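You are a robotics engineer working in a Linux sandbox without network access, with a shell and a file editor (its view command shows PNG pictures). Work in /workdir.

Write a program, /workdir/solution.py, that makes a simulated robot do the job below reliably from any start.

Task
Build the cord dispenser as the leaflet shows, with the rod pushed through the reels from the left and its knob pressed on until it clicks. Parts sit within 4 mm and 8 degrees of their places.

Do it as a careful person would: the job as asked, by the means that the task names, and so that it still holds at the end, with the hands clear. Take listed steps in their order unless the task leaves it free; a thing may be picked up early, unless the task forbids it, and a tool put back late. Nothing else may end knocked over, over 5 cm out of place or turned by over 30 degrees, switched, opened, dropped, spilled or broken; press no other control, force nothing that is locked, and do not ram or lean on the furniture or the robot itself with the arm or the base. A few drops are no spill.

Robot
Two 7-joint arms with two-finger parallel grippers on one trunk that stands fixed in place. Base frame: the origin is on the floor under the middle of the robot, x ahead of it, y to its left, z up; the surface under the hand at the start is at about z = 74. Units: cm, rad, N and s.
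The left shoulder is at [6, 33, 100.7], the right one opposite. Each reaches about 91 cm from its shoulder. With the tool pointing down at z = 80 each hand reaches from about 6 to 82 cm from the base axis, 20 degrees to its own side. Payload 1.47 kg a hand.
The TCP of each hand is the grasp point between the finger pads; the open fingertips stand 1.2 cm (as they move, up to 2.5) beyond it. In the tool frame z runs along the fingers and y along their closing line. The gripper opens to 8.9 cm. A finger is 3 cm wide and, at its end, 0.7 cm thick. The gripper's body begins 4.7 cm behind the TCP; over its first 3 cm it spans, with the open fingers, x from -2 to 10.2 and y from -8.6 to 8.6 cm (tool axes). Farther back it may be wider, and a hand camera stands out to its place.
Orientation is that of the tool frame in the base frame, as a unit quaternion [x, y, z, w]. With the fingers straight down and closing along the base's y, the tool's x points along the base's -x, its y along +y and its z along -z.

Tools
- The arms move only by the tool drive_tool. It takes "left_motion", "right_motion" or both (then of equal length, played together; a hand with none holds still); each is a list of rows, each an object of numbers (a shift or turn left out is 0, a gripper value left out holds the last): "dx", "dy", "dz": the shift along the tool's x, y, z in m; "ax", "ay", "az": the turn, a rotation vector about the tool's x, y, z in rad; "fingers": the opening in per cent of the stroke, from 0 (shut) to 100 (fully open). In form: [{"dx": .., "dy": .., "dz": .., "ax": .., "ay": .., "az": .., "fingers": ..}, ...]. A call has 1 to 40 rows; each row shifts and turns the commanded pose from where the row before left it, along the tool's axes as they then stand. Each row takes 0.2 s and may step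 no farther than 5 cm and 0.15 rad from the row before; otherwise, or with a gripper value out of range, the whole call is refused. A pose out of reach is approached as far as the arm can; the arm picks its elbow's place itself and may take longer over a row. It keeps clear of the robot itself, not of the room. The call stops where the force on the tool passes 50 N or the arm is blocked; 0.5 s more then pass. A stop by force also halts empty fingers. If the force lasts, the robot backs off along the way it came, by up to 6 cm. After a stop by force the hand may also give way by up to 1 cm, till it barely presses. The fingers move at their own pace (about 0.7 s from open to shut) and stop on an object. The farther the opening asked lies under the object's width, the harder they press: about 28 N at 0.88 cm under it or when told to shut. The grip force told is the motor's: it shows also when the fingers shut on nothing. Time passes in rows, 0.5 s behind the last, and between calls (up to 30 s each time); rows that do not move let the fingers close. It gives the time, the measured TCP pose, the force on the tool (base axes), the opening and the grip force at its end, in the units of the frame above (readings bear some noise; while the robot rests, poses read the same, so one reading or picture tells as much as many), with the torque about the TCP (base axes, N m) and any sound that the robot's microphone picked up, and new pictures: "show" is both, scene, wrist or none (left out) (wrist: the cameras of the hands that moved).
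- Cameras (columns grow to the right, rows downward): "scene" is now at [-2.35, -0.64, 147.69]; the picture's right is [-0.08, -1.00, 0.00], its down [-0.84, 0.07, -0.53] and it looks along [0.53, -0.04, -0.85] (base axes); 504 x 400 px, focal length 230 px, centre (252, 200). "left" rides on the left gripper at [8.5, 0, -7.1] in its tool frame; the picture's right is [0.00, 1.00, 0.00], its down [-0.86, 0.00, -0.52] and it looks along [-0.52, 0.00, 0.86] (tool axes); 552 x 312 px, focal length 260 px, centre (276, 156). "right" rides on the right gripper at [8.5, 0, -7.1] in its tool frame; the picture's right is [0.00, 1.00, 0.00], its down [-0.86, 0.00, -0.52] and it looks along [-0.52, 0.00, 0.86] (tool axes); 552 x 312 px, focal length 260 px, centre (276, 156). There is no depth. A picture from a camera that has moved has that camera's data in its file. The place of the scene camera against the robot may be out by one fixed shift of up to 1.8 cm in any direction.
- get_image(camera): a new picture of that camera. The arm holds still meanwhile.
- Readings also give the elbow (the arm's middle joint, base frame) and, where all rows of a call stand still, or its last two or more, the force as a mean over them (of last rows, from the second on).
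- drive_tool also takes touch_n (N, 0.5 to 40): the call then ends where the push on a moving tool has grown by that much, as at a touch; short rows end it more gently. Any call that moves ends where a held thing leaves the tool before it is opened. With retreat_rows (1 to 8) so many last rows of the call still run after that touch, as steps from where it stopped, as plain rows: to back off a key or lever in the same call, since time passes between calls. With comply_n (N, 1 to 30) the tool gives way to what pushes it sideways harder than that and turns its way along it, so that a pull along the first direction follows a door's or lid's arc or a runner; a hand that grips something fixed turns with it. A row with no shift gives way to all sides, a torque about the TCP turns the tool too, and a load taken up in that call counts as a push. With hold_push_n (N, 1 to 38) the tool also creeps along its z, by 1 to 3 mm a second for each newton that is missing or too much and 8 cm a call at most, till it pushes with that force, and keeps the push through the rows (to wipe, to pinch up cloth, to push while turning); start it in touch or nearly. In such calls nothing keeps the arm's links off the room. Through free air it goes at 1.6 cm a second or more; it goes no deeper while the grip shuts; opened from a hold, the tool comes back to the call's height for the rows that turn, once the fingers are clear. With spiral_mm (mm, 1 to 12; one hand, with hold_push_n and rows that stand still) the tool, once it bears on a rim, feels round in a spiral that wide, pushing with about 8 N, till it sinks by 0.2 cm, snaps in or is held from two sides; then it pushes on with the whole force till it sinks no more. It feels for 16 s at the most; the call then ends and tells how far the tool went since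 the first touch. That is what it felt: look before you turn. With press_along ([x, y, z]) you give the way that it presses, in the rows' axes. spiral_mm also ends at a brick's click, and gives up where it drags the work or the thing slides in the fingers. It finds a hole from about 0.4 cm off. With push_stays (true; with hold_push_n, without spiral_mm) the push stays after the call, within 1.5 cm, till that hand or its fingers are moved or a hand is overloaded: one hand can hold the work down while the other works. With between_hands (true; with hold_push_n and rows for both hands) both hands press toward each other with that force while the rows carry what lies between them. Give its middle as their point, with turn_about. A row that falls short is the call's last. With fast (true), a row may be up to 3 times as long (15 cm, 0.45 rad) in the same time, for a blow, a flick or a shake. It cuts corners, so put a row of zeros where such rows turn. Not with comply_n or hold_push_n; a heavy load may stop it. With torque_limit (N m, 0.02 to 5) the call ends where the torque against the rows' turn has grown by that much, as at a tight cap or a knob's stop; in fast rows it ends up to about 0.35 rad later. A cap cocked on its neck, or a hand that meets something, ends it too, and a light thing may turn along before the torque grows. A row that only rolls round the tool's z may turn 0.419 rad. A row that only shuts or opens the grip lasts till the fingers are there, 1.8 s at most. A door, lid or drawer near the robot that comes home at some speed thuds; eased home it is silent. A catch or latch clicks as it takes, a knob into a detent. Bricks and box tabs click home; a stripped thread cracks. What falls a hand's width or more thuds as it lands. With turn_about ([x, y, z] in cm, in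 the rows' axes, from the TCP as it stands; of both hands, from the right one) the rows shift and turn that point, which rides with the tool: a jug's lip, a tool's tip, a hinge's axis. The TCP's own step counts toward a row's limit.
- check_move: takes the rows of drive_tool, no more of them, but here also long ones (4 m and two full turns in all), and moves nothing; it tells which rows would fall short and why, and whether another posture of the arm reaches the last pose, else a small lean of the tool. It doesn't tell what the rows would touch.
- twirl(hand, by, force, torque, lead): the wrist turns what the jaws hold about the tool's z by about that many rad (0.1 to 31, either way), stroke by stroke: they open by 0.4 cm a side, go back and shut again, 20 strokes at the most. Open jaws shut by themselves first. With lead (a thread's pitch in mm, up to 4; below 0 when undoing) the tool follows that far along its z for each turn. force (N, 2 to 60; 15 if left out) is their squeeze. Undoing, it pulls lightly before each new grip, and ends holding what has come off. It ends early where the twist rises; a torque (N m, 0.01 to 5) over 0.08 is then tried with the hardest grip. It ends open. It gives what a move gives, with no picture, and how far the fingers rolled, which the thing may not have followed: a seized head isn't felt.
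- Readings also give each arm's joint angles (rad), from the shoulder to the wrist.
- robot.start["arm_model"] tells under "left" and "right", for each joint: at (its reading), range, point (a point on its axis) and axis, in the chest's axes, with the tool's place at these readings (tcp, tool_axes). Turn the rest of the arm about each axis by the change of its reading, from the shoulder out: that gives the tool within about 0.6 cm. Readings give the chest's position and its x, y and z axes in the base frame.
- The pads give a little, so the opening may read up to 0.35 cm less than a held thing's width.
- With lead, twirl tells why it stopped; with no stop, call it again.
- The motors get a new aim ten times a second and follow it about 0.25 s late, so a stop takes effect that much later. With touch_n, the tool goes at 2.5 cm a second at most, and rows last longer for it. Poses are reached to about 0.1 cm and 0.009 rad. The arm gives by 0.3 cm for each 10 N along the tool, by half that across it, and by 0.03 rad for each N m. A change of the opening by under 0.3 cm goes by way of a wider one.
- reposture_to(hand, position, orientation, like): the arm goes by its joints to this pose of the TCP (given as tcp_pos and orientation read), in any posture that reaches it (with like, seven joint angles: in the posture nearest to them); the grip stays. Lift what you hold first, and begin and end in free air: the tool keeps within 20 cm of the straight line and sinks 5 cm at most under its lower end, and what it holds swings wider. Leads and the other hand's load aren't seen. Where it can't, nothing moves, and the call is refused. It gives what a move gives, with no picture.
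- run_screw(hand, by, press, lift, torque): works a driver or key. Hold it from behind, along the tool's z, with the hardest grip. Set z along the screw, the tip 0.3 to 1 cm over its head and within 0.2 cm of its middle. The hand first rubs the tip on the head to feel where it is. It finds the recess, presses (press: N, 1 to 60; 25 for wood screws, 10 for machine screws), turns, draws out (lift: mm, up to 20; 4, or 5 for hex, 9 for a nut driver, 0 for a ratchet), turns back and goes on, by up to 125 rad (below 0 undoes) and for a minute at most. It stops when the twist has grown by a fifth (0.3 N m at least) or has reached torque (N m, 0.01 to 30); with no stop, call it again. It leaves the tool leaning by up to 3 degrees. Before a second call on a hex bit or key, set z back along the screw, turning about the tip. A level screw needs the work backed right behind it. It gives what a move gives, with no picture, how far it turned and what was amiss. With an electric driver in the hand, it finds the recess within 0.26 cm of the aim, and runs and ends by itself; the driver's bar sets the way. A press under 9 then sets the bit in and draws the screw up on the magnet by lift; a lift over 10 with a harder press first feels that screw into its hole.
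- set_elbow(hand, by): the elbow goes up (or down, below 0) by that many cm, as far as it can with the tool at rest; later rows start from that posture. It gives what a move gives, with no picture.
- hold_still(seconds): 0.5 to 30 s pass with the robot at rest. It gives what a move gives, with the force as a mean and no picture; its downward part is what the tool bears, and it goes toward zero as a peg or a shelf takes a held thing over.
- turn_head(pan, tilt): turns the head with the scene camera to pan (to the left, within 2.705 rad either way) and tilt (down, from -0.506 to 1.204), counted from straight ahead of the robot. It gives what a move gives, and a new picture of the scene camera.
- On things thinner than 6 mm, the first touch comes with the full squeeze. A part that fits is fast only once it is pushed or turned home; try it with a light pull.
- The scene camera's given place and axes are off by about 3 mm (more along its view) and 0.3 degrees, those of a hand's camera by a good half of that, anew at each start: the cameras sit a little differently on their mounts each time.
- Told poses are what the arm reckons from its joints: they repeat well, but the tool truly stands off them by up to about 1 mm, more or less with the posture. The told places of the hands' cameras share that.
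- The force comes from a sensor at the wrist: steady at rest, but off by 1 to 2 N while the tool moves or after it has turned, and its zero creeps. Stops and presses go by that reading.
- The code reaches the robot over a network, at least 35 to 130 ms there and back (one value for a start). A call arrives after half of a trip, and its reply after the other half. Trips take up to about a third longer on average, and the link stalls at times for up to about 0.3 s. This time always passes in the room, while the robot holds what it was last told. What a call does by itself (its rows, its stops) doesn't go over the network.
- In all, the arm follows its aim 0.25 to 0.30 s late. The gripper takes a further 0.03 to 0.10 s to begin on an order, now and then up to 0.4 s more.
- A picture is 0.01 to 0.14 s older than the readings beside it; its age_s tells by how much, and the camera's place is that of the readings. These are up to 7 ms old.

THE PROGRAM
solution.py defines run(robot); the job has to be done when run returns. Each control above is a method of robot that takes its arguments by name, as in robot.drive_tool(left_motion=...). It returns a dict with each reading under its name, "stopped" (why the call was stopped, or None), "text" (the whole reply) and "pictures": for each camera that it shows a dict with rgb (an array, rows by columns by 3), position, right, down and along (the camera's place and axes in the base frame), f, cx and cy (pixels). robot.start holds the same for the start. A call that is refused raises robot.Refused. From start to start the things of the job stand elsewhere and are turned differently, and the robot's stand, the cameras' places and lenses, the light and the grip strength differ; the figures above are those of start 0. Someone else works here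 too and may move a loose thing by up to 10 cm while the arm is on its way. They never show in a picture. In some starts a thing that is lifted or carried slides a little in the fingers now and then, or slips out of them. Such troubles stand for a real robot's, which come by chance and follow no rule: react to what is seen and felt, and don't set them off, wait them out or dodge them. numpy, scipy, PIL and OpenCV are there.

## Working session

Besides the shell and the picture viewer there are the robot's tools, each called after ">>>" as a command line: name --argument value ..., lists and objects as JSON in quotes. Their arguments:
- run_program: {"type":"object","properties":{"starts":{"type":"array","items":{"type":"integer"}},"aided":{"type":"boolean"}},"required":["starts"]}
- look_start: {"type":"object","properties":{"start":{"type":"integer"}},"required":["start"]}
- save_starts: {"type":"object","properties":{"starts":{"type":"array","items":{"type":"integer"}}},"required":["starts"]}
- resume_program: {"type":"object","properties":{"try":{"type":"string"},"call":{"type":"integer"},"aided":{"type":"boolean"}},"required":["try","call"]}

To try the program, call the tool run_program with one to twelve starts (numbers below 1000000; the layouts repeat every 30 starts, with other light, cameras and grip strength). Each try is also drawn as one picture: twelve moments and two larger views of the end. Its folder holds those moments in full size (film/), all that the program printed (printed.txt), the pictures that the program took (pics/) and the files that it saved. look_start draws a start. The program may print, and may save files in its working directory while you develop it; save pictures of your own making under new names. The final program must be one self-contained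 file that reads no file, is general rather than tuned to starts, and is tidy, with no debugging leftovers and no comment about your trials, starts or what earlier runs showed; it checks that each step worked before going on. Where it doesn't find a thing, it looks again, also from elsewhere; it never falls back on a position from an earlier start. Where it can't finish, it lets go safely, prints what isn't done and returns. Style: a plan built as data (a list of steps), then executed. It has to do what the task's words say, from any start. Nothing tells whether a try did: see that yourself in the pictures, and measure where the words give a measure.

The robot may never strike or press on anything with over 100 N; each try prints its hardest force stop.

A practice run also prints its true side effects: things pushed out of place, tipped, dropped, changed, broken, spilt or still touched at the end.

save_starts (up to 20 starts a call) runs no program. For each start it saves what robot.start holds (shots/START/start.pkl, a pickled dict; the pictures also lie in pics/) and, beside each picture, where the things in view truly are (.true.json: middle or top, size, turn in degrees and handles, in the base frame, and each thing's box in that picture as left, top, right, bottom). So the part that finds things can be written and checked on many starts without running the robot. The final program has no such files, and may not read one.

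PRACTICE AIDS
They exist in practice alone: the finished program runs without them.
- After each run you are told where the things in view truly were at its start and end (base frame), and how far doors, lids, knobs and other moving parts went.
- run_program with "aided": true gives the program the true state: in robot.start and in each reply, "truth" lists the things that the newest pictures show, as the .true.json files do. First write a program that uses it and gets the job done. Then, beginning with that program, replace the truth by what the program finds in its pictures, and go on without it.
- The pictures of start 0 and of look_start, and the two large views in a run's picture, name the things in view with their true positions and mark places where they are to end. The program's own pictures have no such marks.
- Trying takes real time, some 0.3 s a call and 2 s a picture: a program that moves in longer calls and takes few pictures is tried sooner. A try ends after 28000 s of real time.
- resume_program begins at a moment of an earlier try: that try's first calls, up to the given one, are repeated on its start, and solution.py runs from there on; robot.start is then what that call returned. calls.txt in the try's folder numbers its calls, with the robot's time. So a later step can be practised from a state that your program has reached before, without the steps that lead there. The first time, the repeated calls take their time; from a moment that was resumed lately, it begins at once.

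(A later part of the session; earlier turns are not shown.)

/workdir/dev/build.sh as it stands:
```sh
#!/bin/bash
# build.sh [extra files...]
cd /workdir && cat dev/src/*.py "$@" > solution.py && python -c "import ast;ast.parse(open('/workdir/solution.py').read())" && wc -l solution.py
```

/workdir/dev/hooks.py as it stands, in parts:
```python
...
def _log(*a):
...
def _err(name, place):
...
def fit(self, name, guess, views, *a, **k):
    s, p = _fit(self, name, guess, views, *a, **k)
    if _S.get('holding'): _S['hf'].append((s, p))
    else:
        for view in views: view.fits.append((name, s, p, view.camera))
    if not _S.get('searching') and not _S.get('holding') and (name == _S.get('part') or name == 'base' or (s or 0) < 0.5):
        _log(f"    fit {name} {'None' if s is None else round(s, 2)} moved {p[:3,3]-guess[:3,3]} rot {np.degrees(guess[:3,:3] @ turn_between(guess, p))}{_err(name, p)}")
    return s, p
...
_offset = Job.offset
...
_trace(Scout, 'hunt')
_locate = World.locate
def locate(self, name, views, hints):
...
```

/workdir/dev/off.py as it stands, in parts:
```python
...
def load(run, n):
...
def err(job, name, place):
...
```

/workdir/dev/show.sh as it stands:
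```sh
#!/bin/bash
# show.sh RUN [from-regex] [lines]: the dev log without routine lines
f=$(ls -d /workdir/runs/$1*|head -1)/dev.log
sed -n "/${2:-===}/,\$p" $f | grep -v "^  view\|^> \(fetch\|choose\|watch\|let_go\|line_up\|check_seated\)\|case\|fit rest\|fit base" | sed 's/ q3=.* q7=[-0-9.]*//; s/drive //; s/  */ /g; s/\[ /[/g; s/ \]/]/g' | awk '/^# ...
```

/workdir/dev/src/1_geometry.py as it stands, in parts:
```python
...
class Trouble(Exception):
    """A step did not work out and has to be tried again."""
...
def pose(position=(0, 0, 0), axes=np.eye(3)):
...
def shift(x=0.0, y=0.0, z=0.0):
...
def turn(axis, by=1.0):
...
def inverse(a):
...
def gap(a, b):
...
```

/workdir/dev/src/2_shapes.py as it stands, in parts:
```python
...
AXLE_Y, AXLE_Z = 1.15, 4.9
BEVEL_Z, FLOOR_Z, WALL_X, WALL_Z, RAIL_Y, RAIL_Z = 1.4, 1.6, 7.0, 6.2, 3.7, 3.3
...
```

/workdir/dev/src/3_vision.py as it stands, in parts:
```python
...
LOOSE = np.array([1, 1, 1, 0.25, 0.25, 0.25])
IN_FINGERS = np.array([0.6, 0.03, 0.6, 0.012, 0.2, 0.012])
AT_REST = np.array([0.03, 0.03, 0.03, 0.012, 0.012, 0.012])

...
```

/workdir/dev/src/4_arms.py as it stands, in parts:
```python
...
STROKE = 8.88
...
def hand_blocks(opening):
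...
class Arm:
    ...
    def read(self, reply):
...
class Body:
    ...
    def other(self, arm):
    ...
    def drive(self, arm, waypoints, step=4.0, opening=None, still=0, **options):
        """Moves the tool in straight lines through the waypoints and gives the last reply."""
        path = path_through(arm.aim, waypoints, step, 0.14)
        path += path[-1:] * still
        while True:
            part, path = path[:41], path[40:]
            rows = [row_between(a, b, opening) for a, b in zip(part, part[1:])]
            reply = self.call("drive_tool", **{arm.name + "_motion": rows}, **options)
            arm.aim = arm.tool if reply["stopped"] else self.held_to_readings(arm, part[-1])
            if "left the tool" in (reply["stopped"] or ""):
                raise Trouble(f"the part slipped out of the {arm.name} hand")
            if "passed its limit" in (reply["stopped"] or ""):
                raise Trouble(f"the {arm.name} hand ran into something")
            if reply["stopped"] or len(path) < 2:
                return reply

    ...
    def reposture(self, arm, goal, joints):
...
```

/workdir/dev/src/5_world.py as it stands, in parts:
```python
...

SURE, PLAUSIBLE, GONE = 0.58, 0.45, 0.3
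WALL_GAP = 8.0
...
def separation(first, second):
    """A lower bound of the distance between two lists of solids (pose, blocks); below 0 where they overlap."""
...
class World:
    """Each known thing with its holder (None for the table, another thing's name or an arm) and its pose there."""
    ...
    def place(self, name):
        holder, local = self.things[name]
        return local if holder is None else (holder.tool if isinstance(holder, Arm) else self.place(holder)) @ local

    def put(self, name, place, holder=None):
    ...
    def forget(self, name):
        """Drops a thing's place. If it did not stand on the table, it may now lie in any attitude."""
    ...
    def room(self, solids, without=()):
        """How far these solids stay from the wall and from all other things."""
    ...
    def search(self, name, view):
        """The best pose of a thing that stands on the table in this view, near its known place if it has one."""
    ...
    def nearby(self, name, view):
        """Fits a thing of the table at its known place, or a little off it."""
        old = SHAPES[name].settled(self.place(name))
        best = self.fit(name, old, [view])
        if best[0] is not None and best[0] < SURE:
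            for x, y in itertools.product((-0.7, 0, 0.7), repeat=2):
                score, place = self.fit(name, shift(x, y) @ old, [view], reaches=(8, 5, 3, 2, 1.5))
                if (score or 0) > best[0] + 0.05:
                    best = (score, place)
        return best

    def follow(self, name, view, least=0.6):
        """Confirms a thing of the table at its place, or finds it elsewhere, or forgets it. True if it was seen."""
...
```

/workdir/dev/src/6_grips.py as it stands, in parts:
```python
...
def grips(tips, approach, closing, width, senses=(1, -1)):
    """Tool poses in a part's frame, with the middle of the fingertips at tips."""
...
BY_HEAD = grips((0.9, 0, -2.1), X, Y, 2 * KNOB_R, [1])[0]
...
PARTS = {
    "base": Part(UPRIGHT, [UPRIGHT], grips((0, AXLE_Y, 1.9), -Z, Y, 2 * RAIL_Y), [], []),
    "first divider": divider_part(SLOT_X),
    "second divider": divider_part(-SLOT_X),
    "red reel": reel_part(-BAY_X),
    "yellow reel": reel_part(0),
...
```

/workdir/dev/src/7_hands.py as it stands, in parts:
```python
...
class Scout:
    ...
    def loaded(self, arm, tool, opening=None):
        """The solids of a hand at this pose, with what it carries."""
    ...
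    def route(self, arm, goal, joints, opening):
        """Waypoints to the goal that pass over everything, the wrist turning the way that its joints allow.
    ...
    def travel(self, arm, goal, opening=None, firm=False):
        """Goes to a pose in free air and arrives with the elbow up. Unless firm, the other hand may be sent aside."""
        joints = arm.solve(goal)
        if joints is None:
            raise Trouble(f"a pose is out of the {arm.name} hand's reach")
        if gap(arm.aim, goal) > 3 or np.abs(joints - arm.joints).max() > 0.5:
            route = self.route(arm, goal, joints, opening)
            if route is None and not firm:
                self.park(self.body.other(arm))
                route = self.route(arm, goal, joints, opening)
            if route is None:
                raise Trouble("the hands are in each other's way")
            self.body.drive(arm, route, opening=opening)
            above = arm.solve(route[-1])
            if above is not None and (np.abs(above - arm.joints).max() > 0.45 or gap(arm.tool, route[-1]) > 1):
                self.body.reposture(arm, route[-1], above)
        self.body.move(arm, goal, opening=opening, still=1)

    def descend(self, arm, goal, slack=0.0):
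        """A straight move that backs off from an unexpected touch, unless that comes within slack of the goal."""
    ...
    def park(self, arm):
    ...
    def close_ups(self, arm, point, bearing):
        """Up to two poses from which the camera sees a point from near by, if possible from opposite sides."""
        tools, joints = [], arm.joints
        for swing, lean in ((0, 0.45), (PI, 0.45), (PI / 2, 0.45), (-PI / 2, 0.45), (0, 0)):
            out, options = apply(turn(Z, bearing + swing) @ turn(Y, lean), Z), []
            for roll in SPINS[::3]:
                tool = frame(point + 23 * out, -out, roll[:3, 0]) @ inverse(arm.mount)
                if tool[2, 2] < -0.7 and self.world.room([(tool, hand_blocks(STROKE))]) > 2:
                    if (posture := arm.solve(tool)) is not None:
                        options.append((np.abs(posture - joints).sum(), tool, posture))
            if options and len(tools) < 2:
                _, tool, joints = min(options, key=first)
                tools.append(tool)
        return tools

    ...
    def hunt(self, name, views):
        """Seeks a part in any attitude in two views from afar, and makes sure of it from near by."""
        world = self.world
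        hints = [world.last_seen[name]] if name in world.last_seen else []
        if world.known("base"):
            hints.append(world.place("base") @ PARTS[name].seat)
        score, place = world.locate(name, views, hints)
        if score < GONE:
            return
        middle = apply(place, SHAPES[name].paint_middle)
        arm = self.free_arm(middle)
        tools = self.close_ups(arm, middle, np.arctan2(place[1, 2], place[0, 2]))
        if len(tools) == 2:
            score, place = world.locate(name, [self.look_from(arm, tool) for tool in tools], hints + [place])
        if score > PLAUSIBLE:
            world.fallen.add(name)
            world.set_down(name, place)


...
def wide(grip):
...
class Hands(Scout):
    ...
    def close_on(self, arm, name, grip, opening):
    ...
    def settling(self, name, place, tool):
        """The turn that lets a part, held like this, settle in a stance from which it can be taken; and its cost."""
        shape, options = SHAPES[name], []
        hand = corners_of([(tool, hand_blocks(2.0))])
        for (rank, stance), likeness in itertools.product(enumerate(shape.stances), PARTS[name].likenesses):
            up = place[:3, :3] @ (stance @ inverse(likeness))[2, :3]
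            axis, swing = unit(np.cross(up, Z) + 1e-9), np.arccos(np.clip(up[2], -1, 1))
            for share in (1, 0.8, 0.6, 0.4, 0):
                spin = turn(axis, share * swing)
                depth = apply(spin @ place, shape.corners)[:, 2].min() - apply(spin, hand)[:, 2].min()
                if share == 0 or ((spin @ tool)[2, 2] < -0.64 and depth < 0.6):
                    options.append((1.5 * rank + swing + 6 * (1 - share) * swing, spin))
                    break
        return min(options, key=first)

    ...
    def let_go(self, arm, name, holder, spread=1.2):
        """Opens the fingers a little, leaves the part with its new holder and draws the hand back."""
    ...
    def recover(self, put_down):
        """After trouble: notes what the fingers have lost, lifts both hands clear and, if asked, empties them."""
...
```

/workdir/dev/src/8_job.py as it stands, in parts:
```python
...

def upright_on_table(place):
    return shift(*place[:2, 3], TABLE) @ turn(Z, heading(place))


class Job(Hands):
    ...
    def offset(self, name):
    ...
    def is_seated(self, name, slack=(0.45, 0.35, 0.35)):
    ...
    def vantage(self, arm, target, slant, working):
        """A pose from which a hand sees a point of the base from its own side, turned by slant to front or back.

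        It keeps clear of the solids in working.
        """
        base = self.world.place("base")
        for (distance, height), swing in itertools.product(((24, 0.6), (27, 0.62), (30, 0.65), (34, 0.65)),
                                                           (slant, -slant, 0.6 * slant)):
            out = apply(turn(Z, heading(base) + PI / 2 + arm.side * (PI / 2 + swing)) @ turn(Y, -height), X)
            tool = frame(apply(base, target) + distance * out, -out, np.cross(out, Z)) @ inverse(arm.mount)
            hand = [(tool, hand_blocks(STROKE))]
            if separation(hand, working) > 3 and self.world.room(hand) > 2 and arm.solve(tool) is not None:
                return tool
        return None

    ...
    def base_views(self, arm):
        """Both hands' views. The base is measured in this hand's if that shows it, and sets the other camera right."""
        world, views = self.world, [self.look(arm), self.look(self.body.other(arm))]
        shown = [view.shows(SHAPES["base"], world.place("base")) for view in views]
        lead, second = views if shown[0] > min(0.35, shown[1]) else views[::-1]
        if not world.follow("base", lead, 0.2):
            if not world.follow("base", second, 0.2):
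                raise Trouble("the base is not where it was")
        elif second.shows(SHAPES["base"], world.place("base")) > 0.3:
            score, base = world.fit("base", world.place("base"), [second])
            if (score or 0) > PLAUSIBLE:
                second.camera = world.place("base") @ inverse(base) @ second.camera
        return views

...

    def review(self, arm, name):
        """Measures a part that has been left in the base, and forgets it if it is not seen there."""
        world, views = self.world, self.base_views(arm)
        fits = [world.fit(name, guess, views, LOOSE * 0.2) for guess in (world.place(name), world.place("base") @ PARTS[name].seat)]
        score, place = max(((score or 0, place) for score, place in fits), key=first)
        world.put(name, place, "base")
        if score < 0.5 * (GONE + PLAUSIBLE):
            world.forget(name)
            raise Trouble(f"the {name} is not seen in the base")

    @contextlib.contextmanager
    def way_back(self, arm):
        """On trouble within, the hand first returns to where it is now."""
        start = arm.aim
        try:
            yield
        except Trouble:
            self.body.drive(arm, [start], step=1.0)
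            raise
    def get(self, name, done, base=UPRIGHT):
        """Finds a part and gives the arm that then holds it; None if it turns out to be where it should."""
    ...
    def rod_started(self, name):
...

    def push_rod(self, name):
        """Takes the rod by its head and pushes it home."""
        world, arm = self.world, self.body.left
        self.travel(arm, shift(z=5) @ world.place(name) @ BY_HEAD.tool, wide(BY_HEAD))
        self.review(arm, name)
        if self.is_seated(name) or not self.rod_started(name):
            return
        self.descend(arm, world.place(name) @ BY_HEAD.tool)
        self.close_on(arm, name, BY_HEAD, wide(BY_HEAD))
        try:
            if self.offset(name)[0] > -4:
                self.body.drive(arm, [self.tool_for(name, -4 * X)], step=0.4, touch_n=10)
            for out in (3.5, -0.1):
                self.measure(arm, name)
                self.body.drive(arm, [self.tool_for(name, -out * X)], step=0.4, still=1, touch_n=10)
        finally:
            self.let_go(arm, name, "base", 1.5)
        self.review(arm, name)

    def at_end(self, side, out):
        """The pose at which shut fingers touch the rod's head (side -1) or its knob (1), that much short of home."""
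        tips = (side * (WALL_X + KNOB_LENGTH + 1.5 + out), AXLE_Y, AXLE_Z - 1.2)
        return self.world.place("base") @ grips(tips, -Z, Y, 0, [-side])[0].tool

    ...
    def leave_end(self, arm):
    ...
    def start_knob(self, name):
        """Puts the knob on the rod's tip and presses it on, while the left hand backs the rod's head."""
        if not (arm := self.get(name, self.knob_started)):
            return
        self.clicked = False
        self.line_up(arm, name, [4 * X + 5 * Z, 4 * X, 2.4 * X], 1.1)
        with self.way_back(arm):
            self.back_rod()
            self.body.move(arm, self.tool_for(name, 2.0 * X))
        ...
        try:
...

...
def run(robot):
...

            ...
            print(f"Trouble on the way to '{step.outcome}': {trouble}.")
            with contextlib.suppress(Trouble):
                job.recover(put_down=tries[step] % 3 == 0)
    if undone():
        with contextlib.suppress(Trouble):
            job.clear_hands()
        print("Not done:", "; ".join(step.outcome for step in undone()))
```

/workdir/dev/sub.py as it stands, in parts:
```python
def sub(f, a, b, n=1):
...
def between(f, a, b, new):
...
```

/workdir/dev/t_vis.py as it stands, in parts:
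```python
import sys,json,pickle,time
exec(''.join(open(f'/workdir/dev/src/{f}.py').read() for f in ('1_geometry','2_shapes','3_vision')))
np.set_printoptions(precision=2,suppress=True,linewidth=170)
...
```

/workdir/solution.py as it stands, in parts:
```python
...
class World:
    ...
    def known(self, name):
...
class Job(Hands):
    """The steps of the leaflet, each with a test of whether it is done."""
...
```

```bash
cd /workdir; export OMP_NUM_THREADS=1 OPENBLAS_NUM_THREADS=1
python - <<'E'
exec(open('/workdir/dev/sub.py').read())
sub('4_arms','''raise Trouble(f"the part slipped out of the {arm.name} hand")''','''raise Trouble("a part slipped out of the fingers")''')
sub('3_vision','''AT_REST = ''','''ON_AXLE = np.array([0.5, 0.1, 0.05, 0.002, 0.002, 0.002])
AT_REST = ''')
sub('5_world','SURE, PLAUSIBLE, GONE = 0.58, 0.45, 0.3','EXACT, SURE, PLAUSIBLE, GONE = 0.7, 0.58, 0.45, 0.3')
sub('5_world','if best[0] is not None and best[0] < SURE:','if best[0] is not None and best[0] < EXACT:')
sub('5_world','''        holder, local = self.things[name]
        return local''','''        if name not in self.things:
            raise Trouble(f"the {name} is not where it was")
        holder, local = self.things[name]
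        return local''')
sub('7_hands','''                self.body.reposture(arm, route[-1], above)
''','''                with contextlib.suppress(Trouble):
                    self.body.reposture(arm, route[-1], above)
                if gap(arm.tool, route[-1]) > 2:
                    raise Trouble(f"the {arm.name} hand did not get through")
''')
sub('7_hands','''        tools, joints = [], arm.joints
''','''        tools, joints, other = [], arm.joints, self.body.other(arm)
''')
sub('7_hands','''                if tool[2, 2] < -0.7 and self.world.room([(tool, hand_blocks(STROKE))]) > 2:
''','''                hand = [(tool, hand_blocks(STROKE))]
                if tool[2, 2] < -0.7 and min(self.world.room(hand), separation(hand, self.loaded(other, other.tool))) > 2:
''')
sub('7_hands','''        tools = self.close_ups(''','''        if gap(self.body.other(arm).tool, place) < 30:
            self.park(self.body.other(arm))
        tools = self.close_ups(''')
sub('7_hands','''                if share == 0 or ((spin @ tool)[2, 2] < -0.64 and depth < 0.6):
                    options.append((1.5 * rank + swing + 6 * (1 - share) * swing, spin))
                    break
''','''                awkward = (spin @ tool)[2, 2] > -0.64 or depth > 0.6
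                options.append((1.5 * rank + swing + 6 * (1 - share) * swing + 20 * awkward, spin))
                if not awkward:
                    break
''')
sub('8_job','''            if not world.follow("base", second, 0.2):
                raise''','''            if not world.follow("base", second, 0.2):
                world.forget("base")
                raise''')
between('8_job','    def review(self','    @contextlib.contextmanager','''    def review(self, arm, name):
        """Measures a part that has been left in the base, and forgets it if it is not seen there."""
        world, views = self.world, self.base_views(arm)
        base, seat = world.place("base"), PARTS[name].seat
        guesses, spread = [world.place(name)], LOOSE * 0.2
        if name in ("rod", "knob"):
            guesses, spread = [base @ shift(self.offset(name)[0] + x) @ seat for x in np.arange(-3, 3.1, 0.6)], ON_AXLE
        fits = [world.fit(name, guess, views, spread, base[:3, :3]) for guess in guesses + [base @ seat]]
        score, place = max(((score or 0, place) for score, place in fits), key=first)
        world.put(name, place, "base")
        if score < 0.5 * (GONE + PLAUSIBLE):
            world.forget(name)
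            raise Trouble(f"the {name} is not seen in the base")

''')
between('8_job','    def push_rod(self','    def at_end(self','''    def check_rod(self):
        """Measures from above its head how far the rod is in."""
        self.travel(self.body.left, shift(z=5) @ self.world.place("rod") @ BY_HEAD.tool, wide(BY_HEAD))
        self.review(self.body.left, "rod")

    def at_wall(self, out):
        """The pose at which the fingers stand either side of the hole in the right wall, that far from it."""
        return self.world.place("base") @ grips((WALL_X + 1.5 + out, AXLE_Y, RAIL_Z), -Z, Y, 3.0, [-1])[0].tool

    def push_rod(self, name):
        """Takes the rod by its head and pushes it home, while the right hand keeps the base from sliding."""
        world, (arm, backer) = self.world, self.body.arms
        self.recover(put_down=True)
        self.travel(backer, shift(z=5) @ self.at_wall(1), 3.0)
        self.check_rod()
        if self.is_seated(name) or not self.rod_started(name):
            return
        for out in (1, 0.05):
            self.descend(backer, self.at_wall(out))
        self.descend(arm, world.place(name) @ BY_HEAD.tool)
        self.close_on(arm, name, BY_HEAD, wide(BY_HEAD))
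        hole = world.place("base") @ shift(0.5 - WALL_X, AXLE_Y, AXLE_Z)
        home = inverse(hole) @ pose(-self.offset(name)[0] * hole[:3, 0]) @ arm.aim
        try:
            for lean in PECKS:
                if lean.any():
                    back = shift(self.offset(name)[0] - 0.9) @ home
                    self.body.drive(arm, [pose(-0.9 * hole[:3, 0]) @ arm.aim, hole @ turn(lean) @ back], step=0.5)
                self.body.drive(arm, [hole @ turn(lean) @ shift(0.7) @ home], step=0.4, still=1, touch_n=10)
                if self.offset(name)[0] > -0.4:
                    break
        finally:
            self.let_go(arm, name, "base", 1.5)
            self.leave_end(backer)
        self.review(arm, name)

''')
sub('8_job','''

def upright_on_table''','''PECKS = 0.03 * np.array([0 * Z, -Y, Y, Z, -Z, Z - Y, -Z - Y, Z + Y, -Z + Y])


def upright_on_table''')
sub('8_job','''        if not (arm := self.get(name, self.knob_started)):
            return
''','''        self.check_rod()
        if not self.is_seated("rod") or not (arm := self.get(name, self.knob_started)):
            return
''')
E
cat dev/sub.py; sed -n 1,16p dev/src/8_job.py
cat > /tmp/t2.py <<'E'
exec(open('/workdir/dev/off.py').read())
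import re
def views_after(run,pat):
    L=open(f'/workdir/runs/{run}/dev.log').read().split('\n'); out=[]
    for i,l in enumerate(L):
        if re.search(pat,l): out.append([int(m[1]) for x in L[i:i+40] if (m:=re.match(r'  view (\d+)',x))][:2])
    return out
for run in ('020_start0','020_start1','020_start3'):
    for a,b in views_after(run,'> review (rod|knob)'):
        job,v2,_=load(run,b); _,v1,arm=load(run,a); w=job.world
        job.look=lambda ar: v1 if ar.name==arm.name else v2
        arm=getattr(job.body,arm.name)
        name='knob' if w.holder('knob')=='base' else 'rod'
        f=World.fit; sc=[]
        def fit(self,n,*a,**k):
            r=f(self,n,*a,**k)
            if n==name: sc.append(round(r[0] or 0,2))
            return r
        World.fit=fit
        try: job.review(arm,name); print(run,a,name,sc,job.offset(name),err(job,name,w.place(name)))
        except Trouble as e: print(run,a,e,sc)
        World.fit=f
a=views_after('020_start1','> pick comb')[0][0]
job,v,_=load('020_start1',a); s,p=job.world.nearby('comb',v); print(s,err(job,'comb',p))
E
python /tmp/t2.py
```

```text
def sub(f, a, b, n=1):
    f = f if '/' in f else [x for x in __import__('glob').glob('/workdir/dev/src/*.py') if f in x][0]
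    s = open(f).read(); assert s.count(a) >= 1, (f, a); assert n != 1 or s.count(a) == 1, ('many', f, a); open(f, 'w').write(s.replace(a, b))
def between(f, a, b, new):
    f = [x for x in __import__('glob').glob('/workdir/dev/src/*.py') if f in x][0]
    s = open(f).read(); i = s.index(a); j = s.index(b, i) if b else len(s); open(f, 'w').write(s[:i] + new + s[j:])


# ---------------------------------------------------------------- the job

LEFT_STROKE = box((-29, 0), both(3.5, AXLE_Y), (3.4, 12))
RIGHT_STROKE = box((0, 20), both(9, AXLE_Y), (3.4, 12))
HEADROOM = box(both(16), both(9, AXLE_Y), (7, 16))
PECKS = 0.03 * np.array([0 * Z, -Y, Y, Z, -Z, Z - Y, -Z - Y, Z + Y, -Z + Y])


def upright_on_table(place):
    return shift(*place[:2, 3], TABLE) @ turn(Z, heading(place))


class Job(Hands):
    """The steps of the leaflet, each with a test of whether it is done."""
020_start0 74 rod [0.01, 0.11, 0.15, 0.23, 0.45, 0.52, 0.28, 0.19, 0.14, 0.09, 0.06, 0] [-8.22  0.02  0.05] [ 0.01 -0.1  -0.01]
020_start0 80 the base is not where it was []
020_start1 70 rod [0.01, 0.12, 0.18, 0.23, 0.52, 0.68, 0.67, 0.29, 0.25, 0.21, 0.13, 0.0] [-8.19  0.04  0.14] [ 0.06 -0.07  0.01]
020_start1 76 rod [0.03, 0.09, 0.23, 0.3, 0.53, 0.85, 0.42, 0, 0.32, 0.28, 0, 0.85] [-0.01  0.01 -0.09] [ 0.04  0.   -0.1 ]
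020_start1 84 knob [0, 0, 0, 0.41, 0.46, 0.82, 0.53, 0.26, 0.2, 0.01, 0, 0.82] [ 0.15 -0.   -0.02] [ 0.04 -0.01 -0.01]
020_start3 72 rod [0.21, 0.25, 0.27, 0.28, 0.4, 0.53, 0.53, 0.29, 0.23, 0.14, 0.11, 0] [-8.49 -0.11  0.09] [-0.09 -0.12 -0.05]
020_start3 78 the base is not where it was []
0.7995335182711107 [-0.01  0.04 -0.  ]
```

```bash
cd /workdir; python dev/resume.py 020_start3 204
```

```text
2048 solution.py
/workdir/runs/020_start3 204 8
```

>>> resume_program --try "020_start3" --call 204 --aided true

```text
start 3: the program ran to its end; ended at 480 s after 85 calls; force stops 0; side effects: none; picture: runs/021_start3/film.png
truly, at the start (base frame, cm): dispenser base middle [44.2, -3.2, 77.1], turned -92.0 degrees; divider middle [39.1, 23.6, 76.6], turned -88.0 degrees; divider middle [39.3, 16.6, 76.6], turned -88.0 degrees; red cord reel middle [39.4, -28.5, 75.5], turned 61.0 degrees; yellow cord reel middle [57.9, -18.4, 75.5], turned 24.0 degrees; blue cord reel middle [36.1, -18.0, 75.5], turned 56.0 degrees; reel rod middle [45.1, 21.4, 76.7], turned 2.0 degrees; cord comb middle [30.6, 20.3, 75.5], turned -95.0 degrees; rod knob middle [50.1, -20.1, 75.1], turned -11.0 degrees; parts rest middle [41.4, 20.1, 75.4], turned -88.0 degrees; yellow sample case middle [45.0, -37.5, 74.8], turned -6.0 degrees; leaflet middle [75.9, 6.9, 87.3], turned -87.0 degrees; green sample case middle [57.0, -44.5, 74.8], turned 5.0 degrees; brown mailer left inner wall middle [43.7, -48.6, 74.1], turned to 0.0 degrees (shut 90.0, open 0.0); brown mailer left wall top middle [43.7, -52.0, 74.1], turned to 0.0 degrees (shut 90.0, open 0.0)
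truly, at the end (base frame, cm): dispenser base middle [44.3, -3.8, 77.1], turned -93.0 degrees; divider middle [45.5, -1.7, 77.4], turned -93.0 degrees; divider middle [45.4, -6.0, 77.4], turned -93.0 degrees; red cord reel middle [45.6, 0.2, 78.7], turned -3.0 degrees; yellow cord reel middle [45.4, -4.1, 78.7], turned 177.0 degrees; blue cord reel middle [45.2, -8.3, 78.7], turned -3.0 degrees; reel rod middle [45.5, -3.5, 78.9], turned -3.0 degrees; cord comb middle [40.1, -3.6, 77.1], turned -93.0 degrees; rod knob middle [45.1, -12.0, 78.9], turned -3.0 degrees; parts rest middle [41.4, 20.1, 75.4], turned -88.0 degrees; yellow sample case middle [45.0, -37.5, 74.8], turned -6.0 degrees; brown mailer left inner wall middle [43.7, -48.6, 74.1], turned to 0.0 degrees (shut 90.0, open 0.0); brown mailer left wall top middle [43.7, -52.0, 74.1], turned to 0.0 degrees (shut 90.0, open 0.0); green sample case middle [57.0, -44.5, 74.8], turned 5.0 degrees; brown mailer left outer wall middle [43.7, -55.5, 74.1], turned to -0.0 degrees (shut 90.0, open 0.0); brown mailer left front ear middle [35.3, -56.6, 74.1], turned to -0.0 degrees (shut 90.0, open 0.0)
truly, parts that move: brown mailer left inner wall turns from 90 (shut) to 0 (open) degrees: 0 at the start, 0 to 0 on the way, 0 at the end; brown mailer left wall top turns from 90 (shut) to 0 (open) degrees: 0 at the start, 0 to 0 on the way, 0 at the end; brown mailer left outer wall turns from 90 (shut) to 0 (open) degrees: -0 at the start, -0 to -0 on the way, -0 at the end; brown mailer left front ear turns from 90 (shut) to 0 (open) degrees: -0 at the start, -0 to -0 on the way, -0 at the end; brown mailer left back ear turns from 90 (shut) to 0 (open) degrees: 0 at the start, 0 to 0 on the way, 0 at the end
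calls 289 views 22 real 349 cpu 16
```

```bash
cd /workdir; dev/show.sh 021 'step 8' 70 | cut -c1-150
```

```text
=== step 8 rod pushed through the reels (after call 204)
> recover
> review rod
 offset rod [-8.53 -0.21 -0.18] rot [0.16 -0.95 0.77]
 offset rod [-8.53 -0.21 -0.18] rot [0.16 -0.95 0.77]
 offset rod [-8.53 -0.21 -0.18] rot [0.16 -0.95 0.77]
 offset rod [-8.53 -0.21 -0.18] rot [0.16 -0.95 0.77]
 offset rod [-8.53 -0.21 -0.18] rot [0.16 -0.95 0.77]
 offset rod [-8.53 -0.21 -0.18] rot [0.16 -0.95 0.77]
 offset rod [-8.53 -0.21 -0.18] rot [0.16 -0.95 0.77]
 offset rod [-8.53 -0.21 -0.18] rot [0.16 -0.95 0.77]
 offset rod [-8.53 -0.21 -0.18] rot [0.16 -0.95 0.77]
 offset rod [-8.53 -0.21 -0.18] rot [0.16 -0.95 0.77]
 offset rod [-8.53 -0.21 -0.18] rot [0.16 -0.95 0.77]
 fit rod 0.42 moved [-0.09 -0.04 -0.01] rot [0. -0. -0.01] err[0.04 2.89 -0.11]
 fit rod 0.44 moved [-0.1 -0.12 0.] rot [0.01 -0. 0.] err[-0. 2.22 -0.11]
 fit rod 0.49 moved [-0.11 -0.13 -0.01] rot [-0. -0. 0.05] err[-0.04 1.61 -0.12]
 fit rod 0.4 moved [-0.1 -0.14 -0.] rot [0. -0. 0.03] err[-0.24 -2. -0.14]
 fit rod 0.28 moved [-0.09 -0.16 -0.01] rot [-0. 0. -0.] err[-0.27 -2.62 -0.14]
 fit rod 0.28 moved [-0.06 0.42 -0.01] rot [-0.01 0. -0.01] err[-0.27 -2.63 -0.15]
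 fit rod None moved [-0.06 -0.21 0.04] rot [0.01 -0. 0.] err[-0.58 -8.79 -0.13]
#212 t337.2 r n12 {'touch_n': 5} p[45.03 -13.03 79.56] F[0. 0.1 0.2] o2.97 g0.0 
#213 t338.4 r n3 {'touch_n': 5} p[45.07 -12.1 79.52] F[0.2 -0.1 -0.1] o2.97 g0.0 
#214 t341.4 l n12 {'touch_n': 5} p[46.45 13.84 80.51] F[0.3 -0.2 0.] o4.43 g0.2 
 offset rod [-8.34 -0.1 0.02] rot [-0.09 -0.24 0.31]
#216 t347.4 l n24 {'touch_n': 10} p[46.16 7.43 80.37] F[0.5 -0.3 0.] o2.13 g24.7 STOP row 19 (left hand): touch asked; the {} 
 offset rod [-1.93 -0.02 -0.1] rot [-0.1 -0.07 0.31]
 offset rod [-1.93 -0.02 -0.1] rot [-0.1 -0.07 0.31]
#218 t352.2 l n11 {'touch_n': 10} p[45.82 4.96 80.53] F[1. 0.8 0.2] o2.13 g24.9 {} 
 offset rod [0.59 -0.22 0.12] rot [0.11 -1.53 0.15]
> review rod
 offset rod [0.59 -0.22 0.12] rot [0.11 -1.53 0.15]
 offset rod [0.59 -0.22 0.12] rot [0.11 -1.53 0.15]
 offset rod [0.59 -0.22 0.12] rot [0.11 -1.53 0.15]
 offset rod [0.59 -0.22 0.12] rot [0.11 -1.53 0.15]
 offset rod [0.59 -0.22 0.12] rot [0.11 -1.53 0.15]
 offset rod [0.59 -0.22 0.12] rot [0.11 -1.53 0.15]
 offset rod [0.59 -0.22 0.12] rot [0.11 -1.53 0.15]
 offset rod [0.59 -0.22 0.12] rot [0.11 -1.53 0.15]
 offset rod [0.59 -0.22 0.12] rot [0.11 -1.53 0.15]
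 offset rod [0.59 -0.22 0.12] rot [0.11 -1.53 0.15]
 offset rod [0.59 -0.22 0.12] rot [0.11 -1.53 0.15]
 fit rod 0.21 moved [-0.2 -0.29 -0.11] rot [-0.07 0. 0.03] err[-0.19 1.98 -0.15]
 fit rod 0.27 moved [-0.01 -0.07 0.04] rot [0.02 -0. 0.] err[-0.02 1.6 -0.01]
 fit rod 0.33 moved [-0.04 -0.15 -0.06] rot [-0.02 0. -0.02] err[-0.08 0.92 -0.1]
 fit rod 0.42 moved [-0.04 0. -0.06] rot [-0.05 0. -0.04] err[-0.11 0.47 -0.1]
 fit rod 0.4 moved [0.02 0.28 0.13] rot [0.06 -0. 0.02] err[-0.11 -0.45 0.07]
 fit rod None moved [0.01 -0.05 -0.01] rot [-0. 0. -0.04] err[-0.15 -1.38 -0.05]
 fit rod None moved [0.14 -0.24 -0.] rot [0.03 -0. -0.01] err[-0.04 -2.17 -0.05]
 fit rod None moved [0.17 0.25 -0.] rot [0.03 -0. -0.] err[-0.04 -2.28 -0.05]
 fit rod None moved [0.15 0.18 0.] rot [0. -0. 0.01] err[-0.08 -2.95 -0.05]
 fit rod None moved [0.14 -0.03 0.] rot [0. -0. 0.01] err[-0.12 -3.76 -0.05]
=== step 9 knob on the rod (after call 223)
> review rod
 offset rod [-0.07 -0. -0.06] rot [0. -0.02 -0.05]
 offset rod [-0.07 -0. -0.06] rot [0. -0.02 -0.05]
 offset rod [-0.07 -0. -0.06] rot [0. -0.02 -0.05]
 offset rod [-0.07 -0. -0.06] rot [0. -0.02 -0.05]
 offset rod [-0.07 -0. -0.06] rot [0. -0.02 -0.05]
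 offset rod [-0.07 -0. -0.06] rot [0. -0.02 -0.05]
 offset rod [-0.07 -0. -0.06] rot [0. -0.02 -0.05]
 offset rod [-0.07 -0. -0.06] rot [0. -0.02 -0.05]
 offset rod [-0.07 -0. -0.06] rot [0. -0.02 -0.05]
 offset rod [-0.07 -0. -0.06] rot [0. -0.02 -0.05]
 offset rod [-0.07 -0. -0.06] rot [0. -0.02 -0.05]
 fit rod 0.13 moved [-0.17 -0.07 0.] rot [0. -0. 0.02] err[-0.12 2.84 -0.06]
 fit rod 0.16 moved [0.05 -0.03 -0.09] rot [-0.05 0. -0.01] err[0.06 2.29 -0.14]
 fit rod 0.28 moved [-0.01 0.11 -0.01] rot [-0.01 0. 0.] err[-0.02 1.83 -0.07]
 fit rod 0.21 moved [-0.04 0.04 -0.01] rot [0. -0. -0.06] err[-0.08 1.16 -0.08]
 fit rod 0.35 moved [-0.02 -0.01 -0.03] rot [-0.03 0. -0.09] err[-0.1 0.5 -0.09]
```

```bash
cd /workdir; python - <<'E'
exec(open('/workdir/dev/sub.py').read())
sub('8_job','''            guesses, spread = [base @ shift(self.offset(name)[0] + x) @ seat for x in np.arange(-3, 3.1, 0.6)], ON_AXLE
''','''            guesses, spread = [base @ shift(x) @ seat for x in self.offset(name)[0] + np.arange(-3, 3.1, 0.6)], ON_AXLE
''')
sub('8_job','shift(0.7) @ home]','shift(1.0) @ home]')
sub('/workdir/dev/hooks.py','''    if not _S.get('searching') and not _S.get('holding') and''','''    if not _S.get('searching') and not _S.get('holding') and not _S.get('quiet') and''')
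sub('/workdir/dev/hooks.py','''_locate = World.locate''','''def _quiet(cls, fn, report):
    f = getattr(cls, fn)
    def g(self, *a, **k):
        was = _S.get('quiet'); _S['quiet'] = True; _S['best'] = {}
        try: r = f(self, *a, **k)
        finally: _S['quiet'] = was
        report(self, r, *a); return r
    setattr(cls, fn, g)
def _rep_nearby(w, r, name, view):
    if name == _S.get('part') or name == 'base' or (r[0] or 0) < 0.5:
        _log(f"    fit {name} {'None' if r[0] is None else round(r[0], 2)} moved {r[1][:3,3]-w.place(name)[:3,3]}{_err(name, r[1])}")
_quiet(World, 'nearby', _rep_nearby)
_review = Job.review
def review(self, arm, name):
    views = Job.base_views
    def bv(self, arm):
        r = views(self, arm); _S['quiet'] = True; _S['rv'] = r; return r
    Job.base_views = bv; _S['rv'] = []
    try: _review(self, arm, name)
    finally:
        Job.base_views = views; _S['quiet'] = False
        sc = sorted([round(f[1] or 0, 2) for v in _S['rv'][:1] for f in v.fits if f[0] == name], reverse=True)[:3]
        if self.world.known(name): _log(f"    reviewed {name} {sc} off {_offset(self, name)}{_err(name, self.world.place(name))}")
        else: _log(f"    reviewed {name} {sc} gone")
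Job.review = review
_locate = World.locate''')
E
dev/build.sh dev/hooks.py; python -c "import ast;ast.parse(open('/workdir/solution.py').read())"
```

```text
2070 solution.py
```

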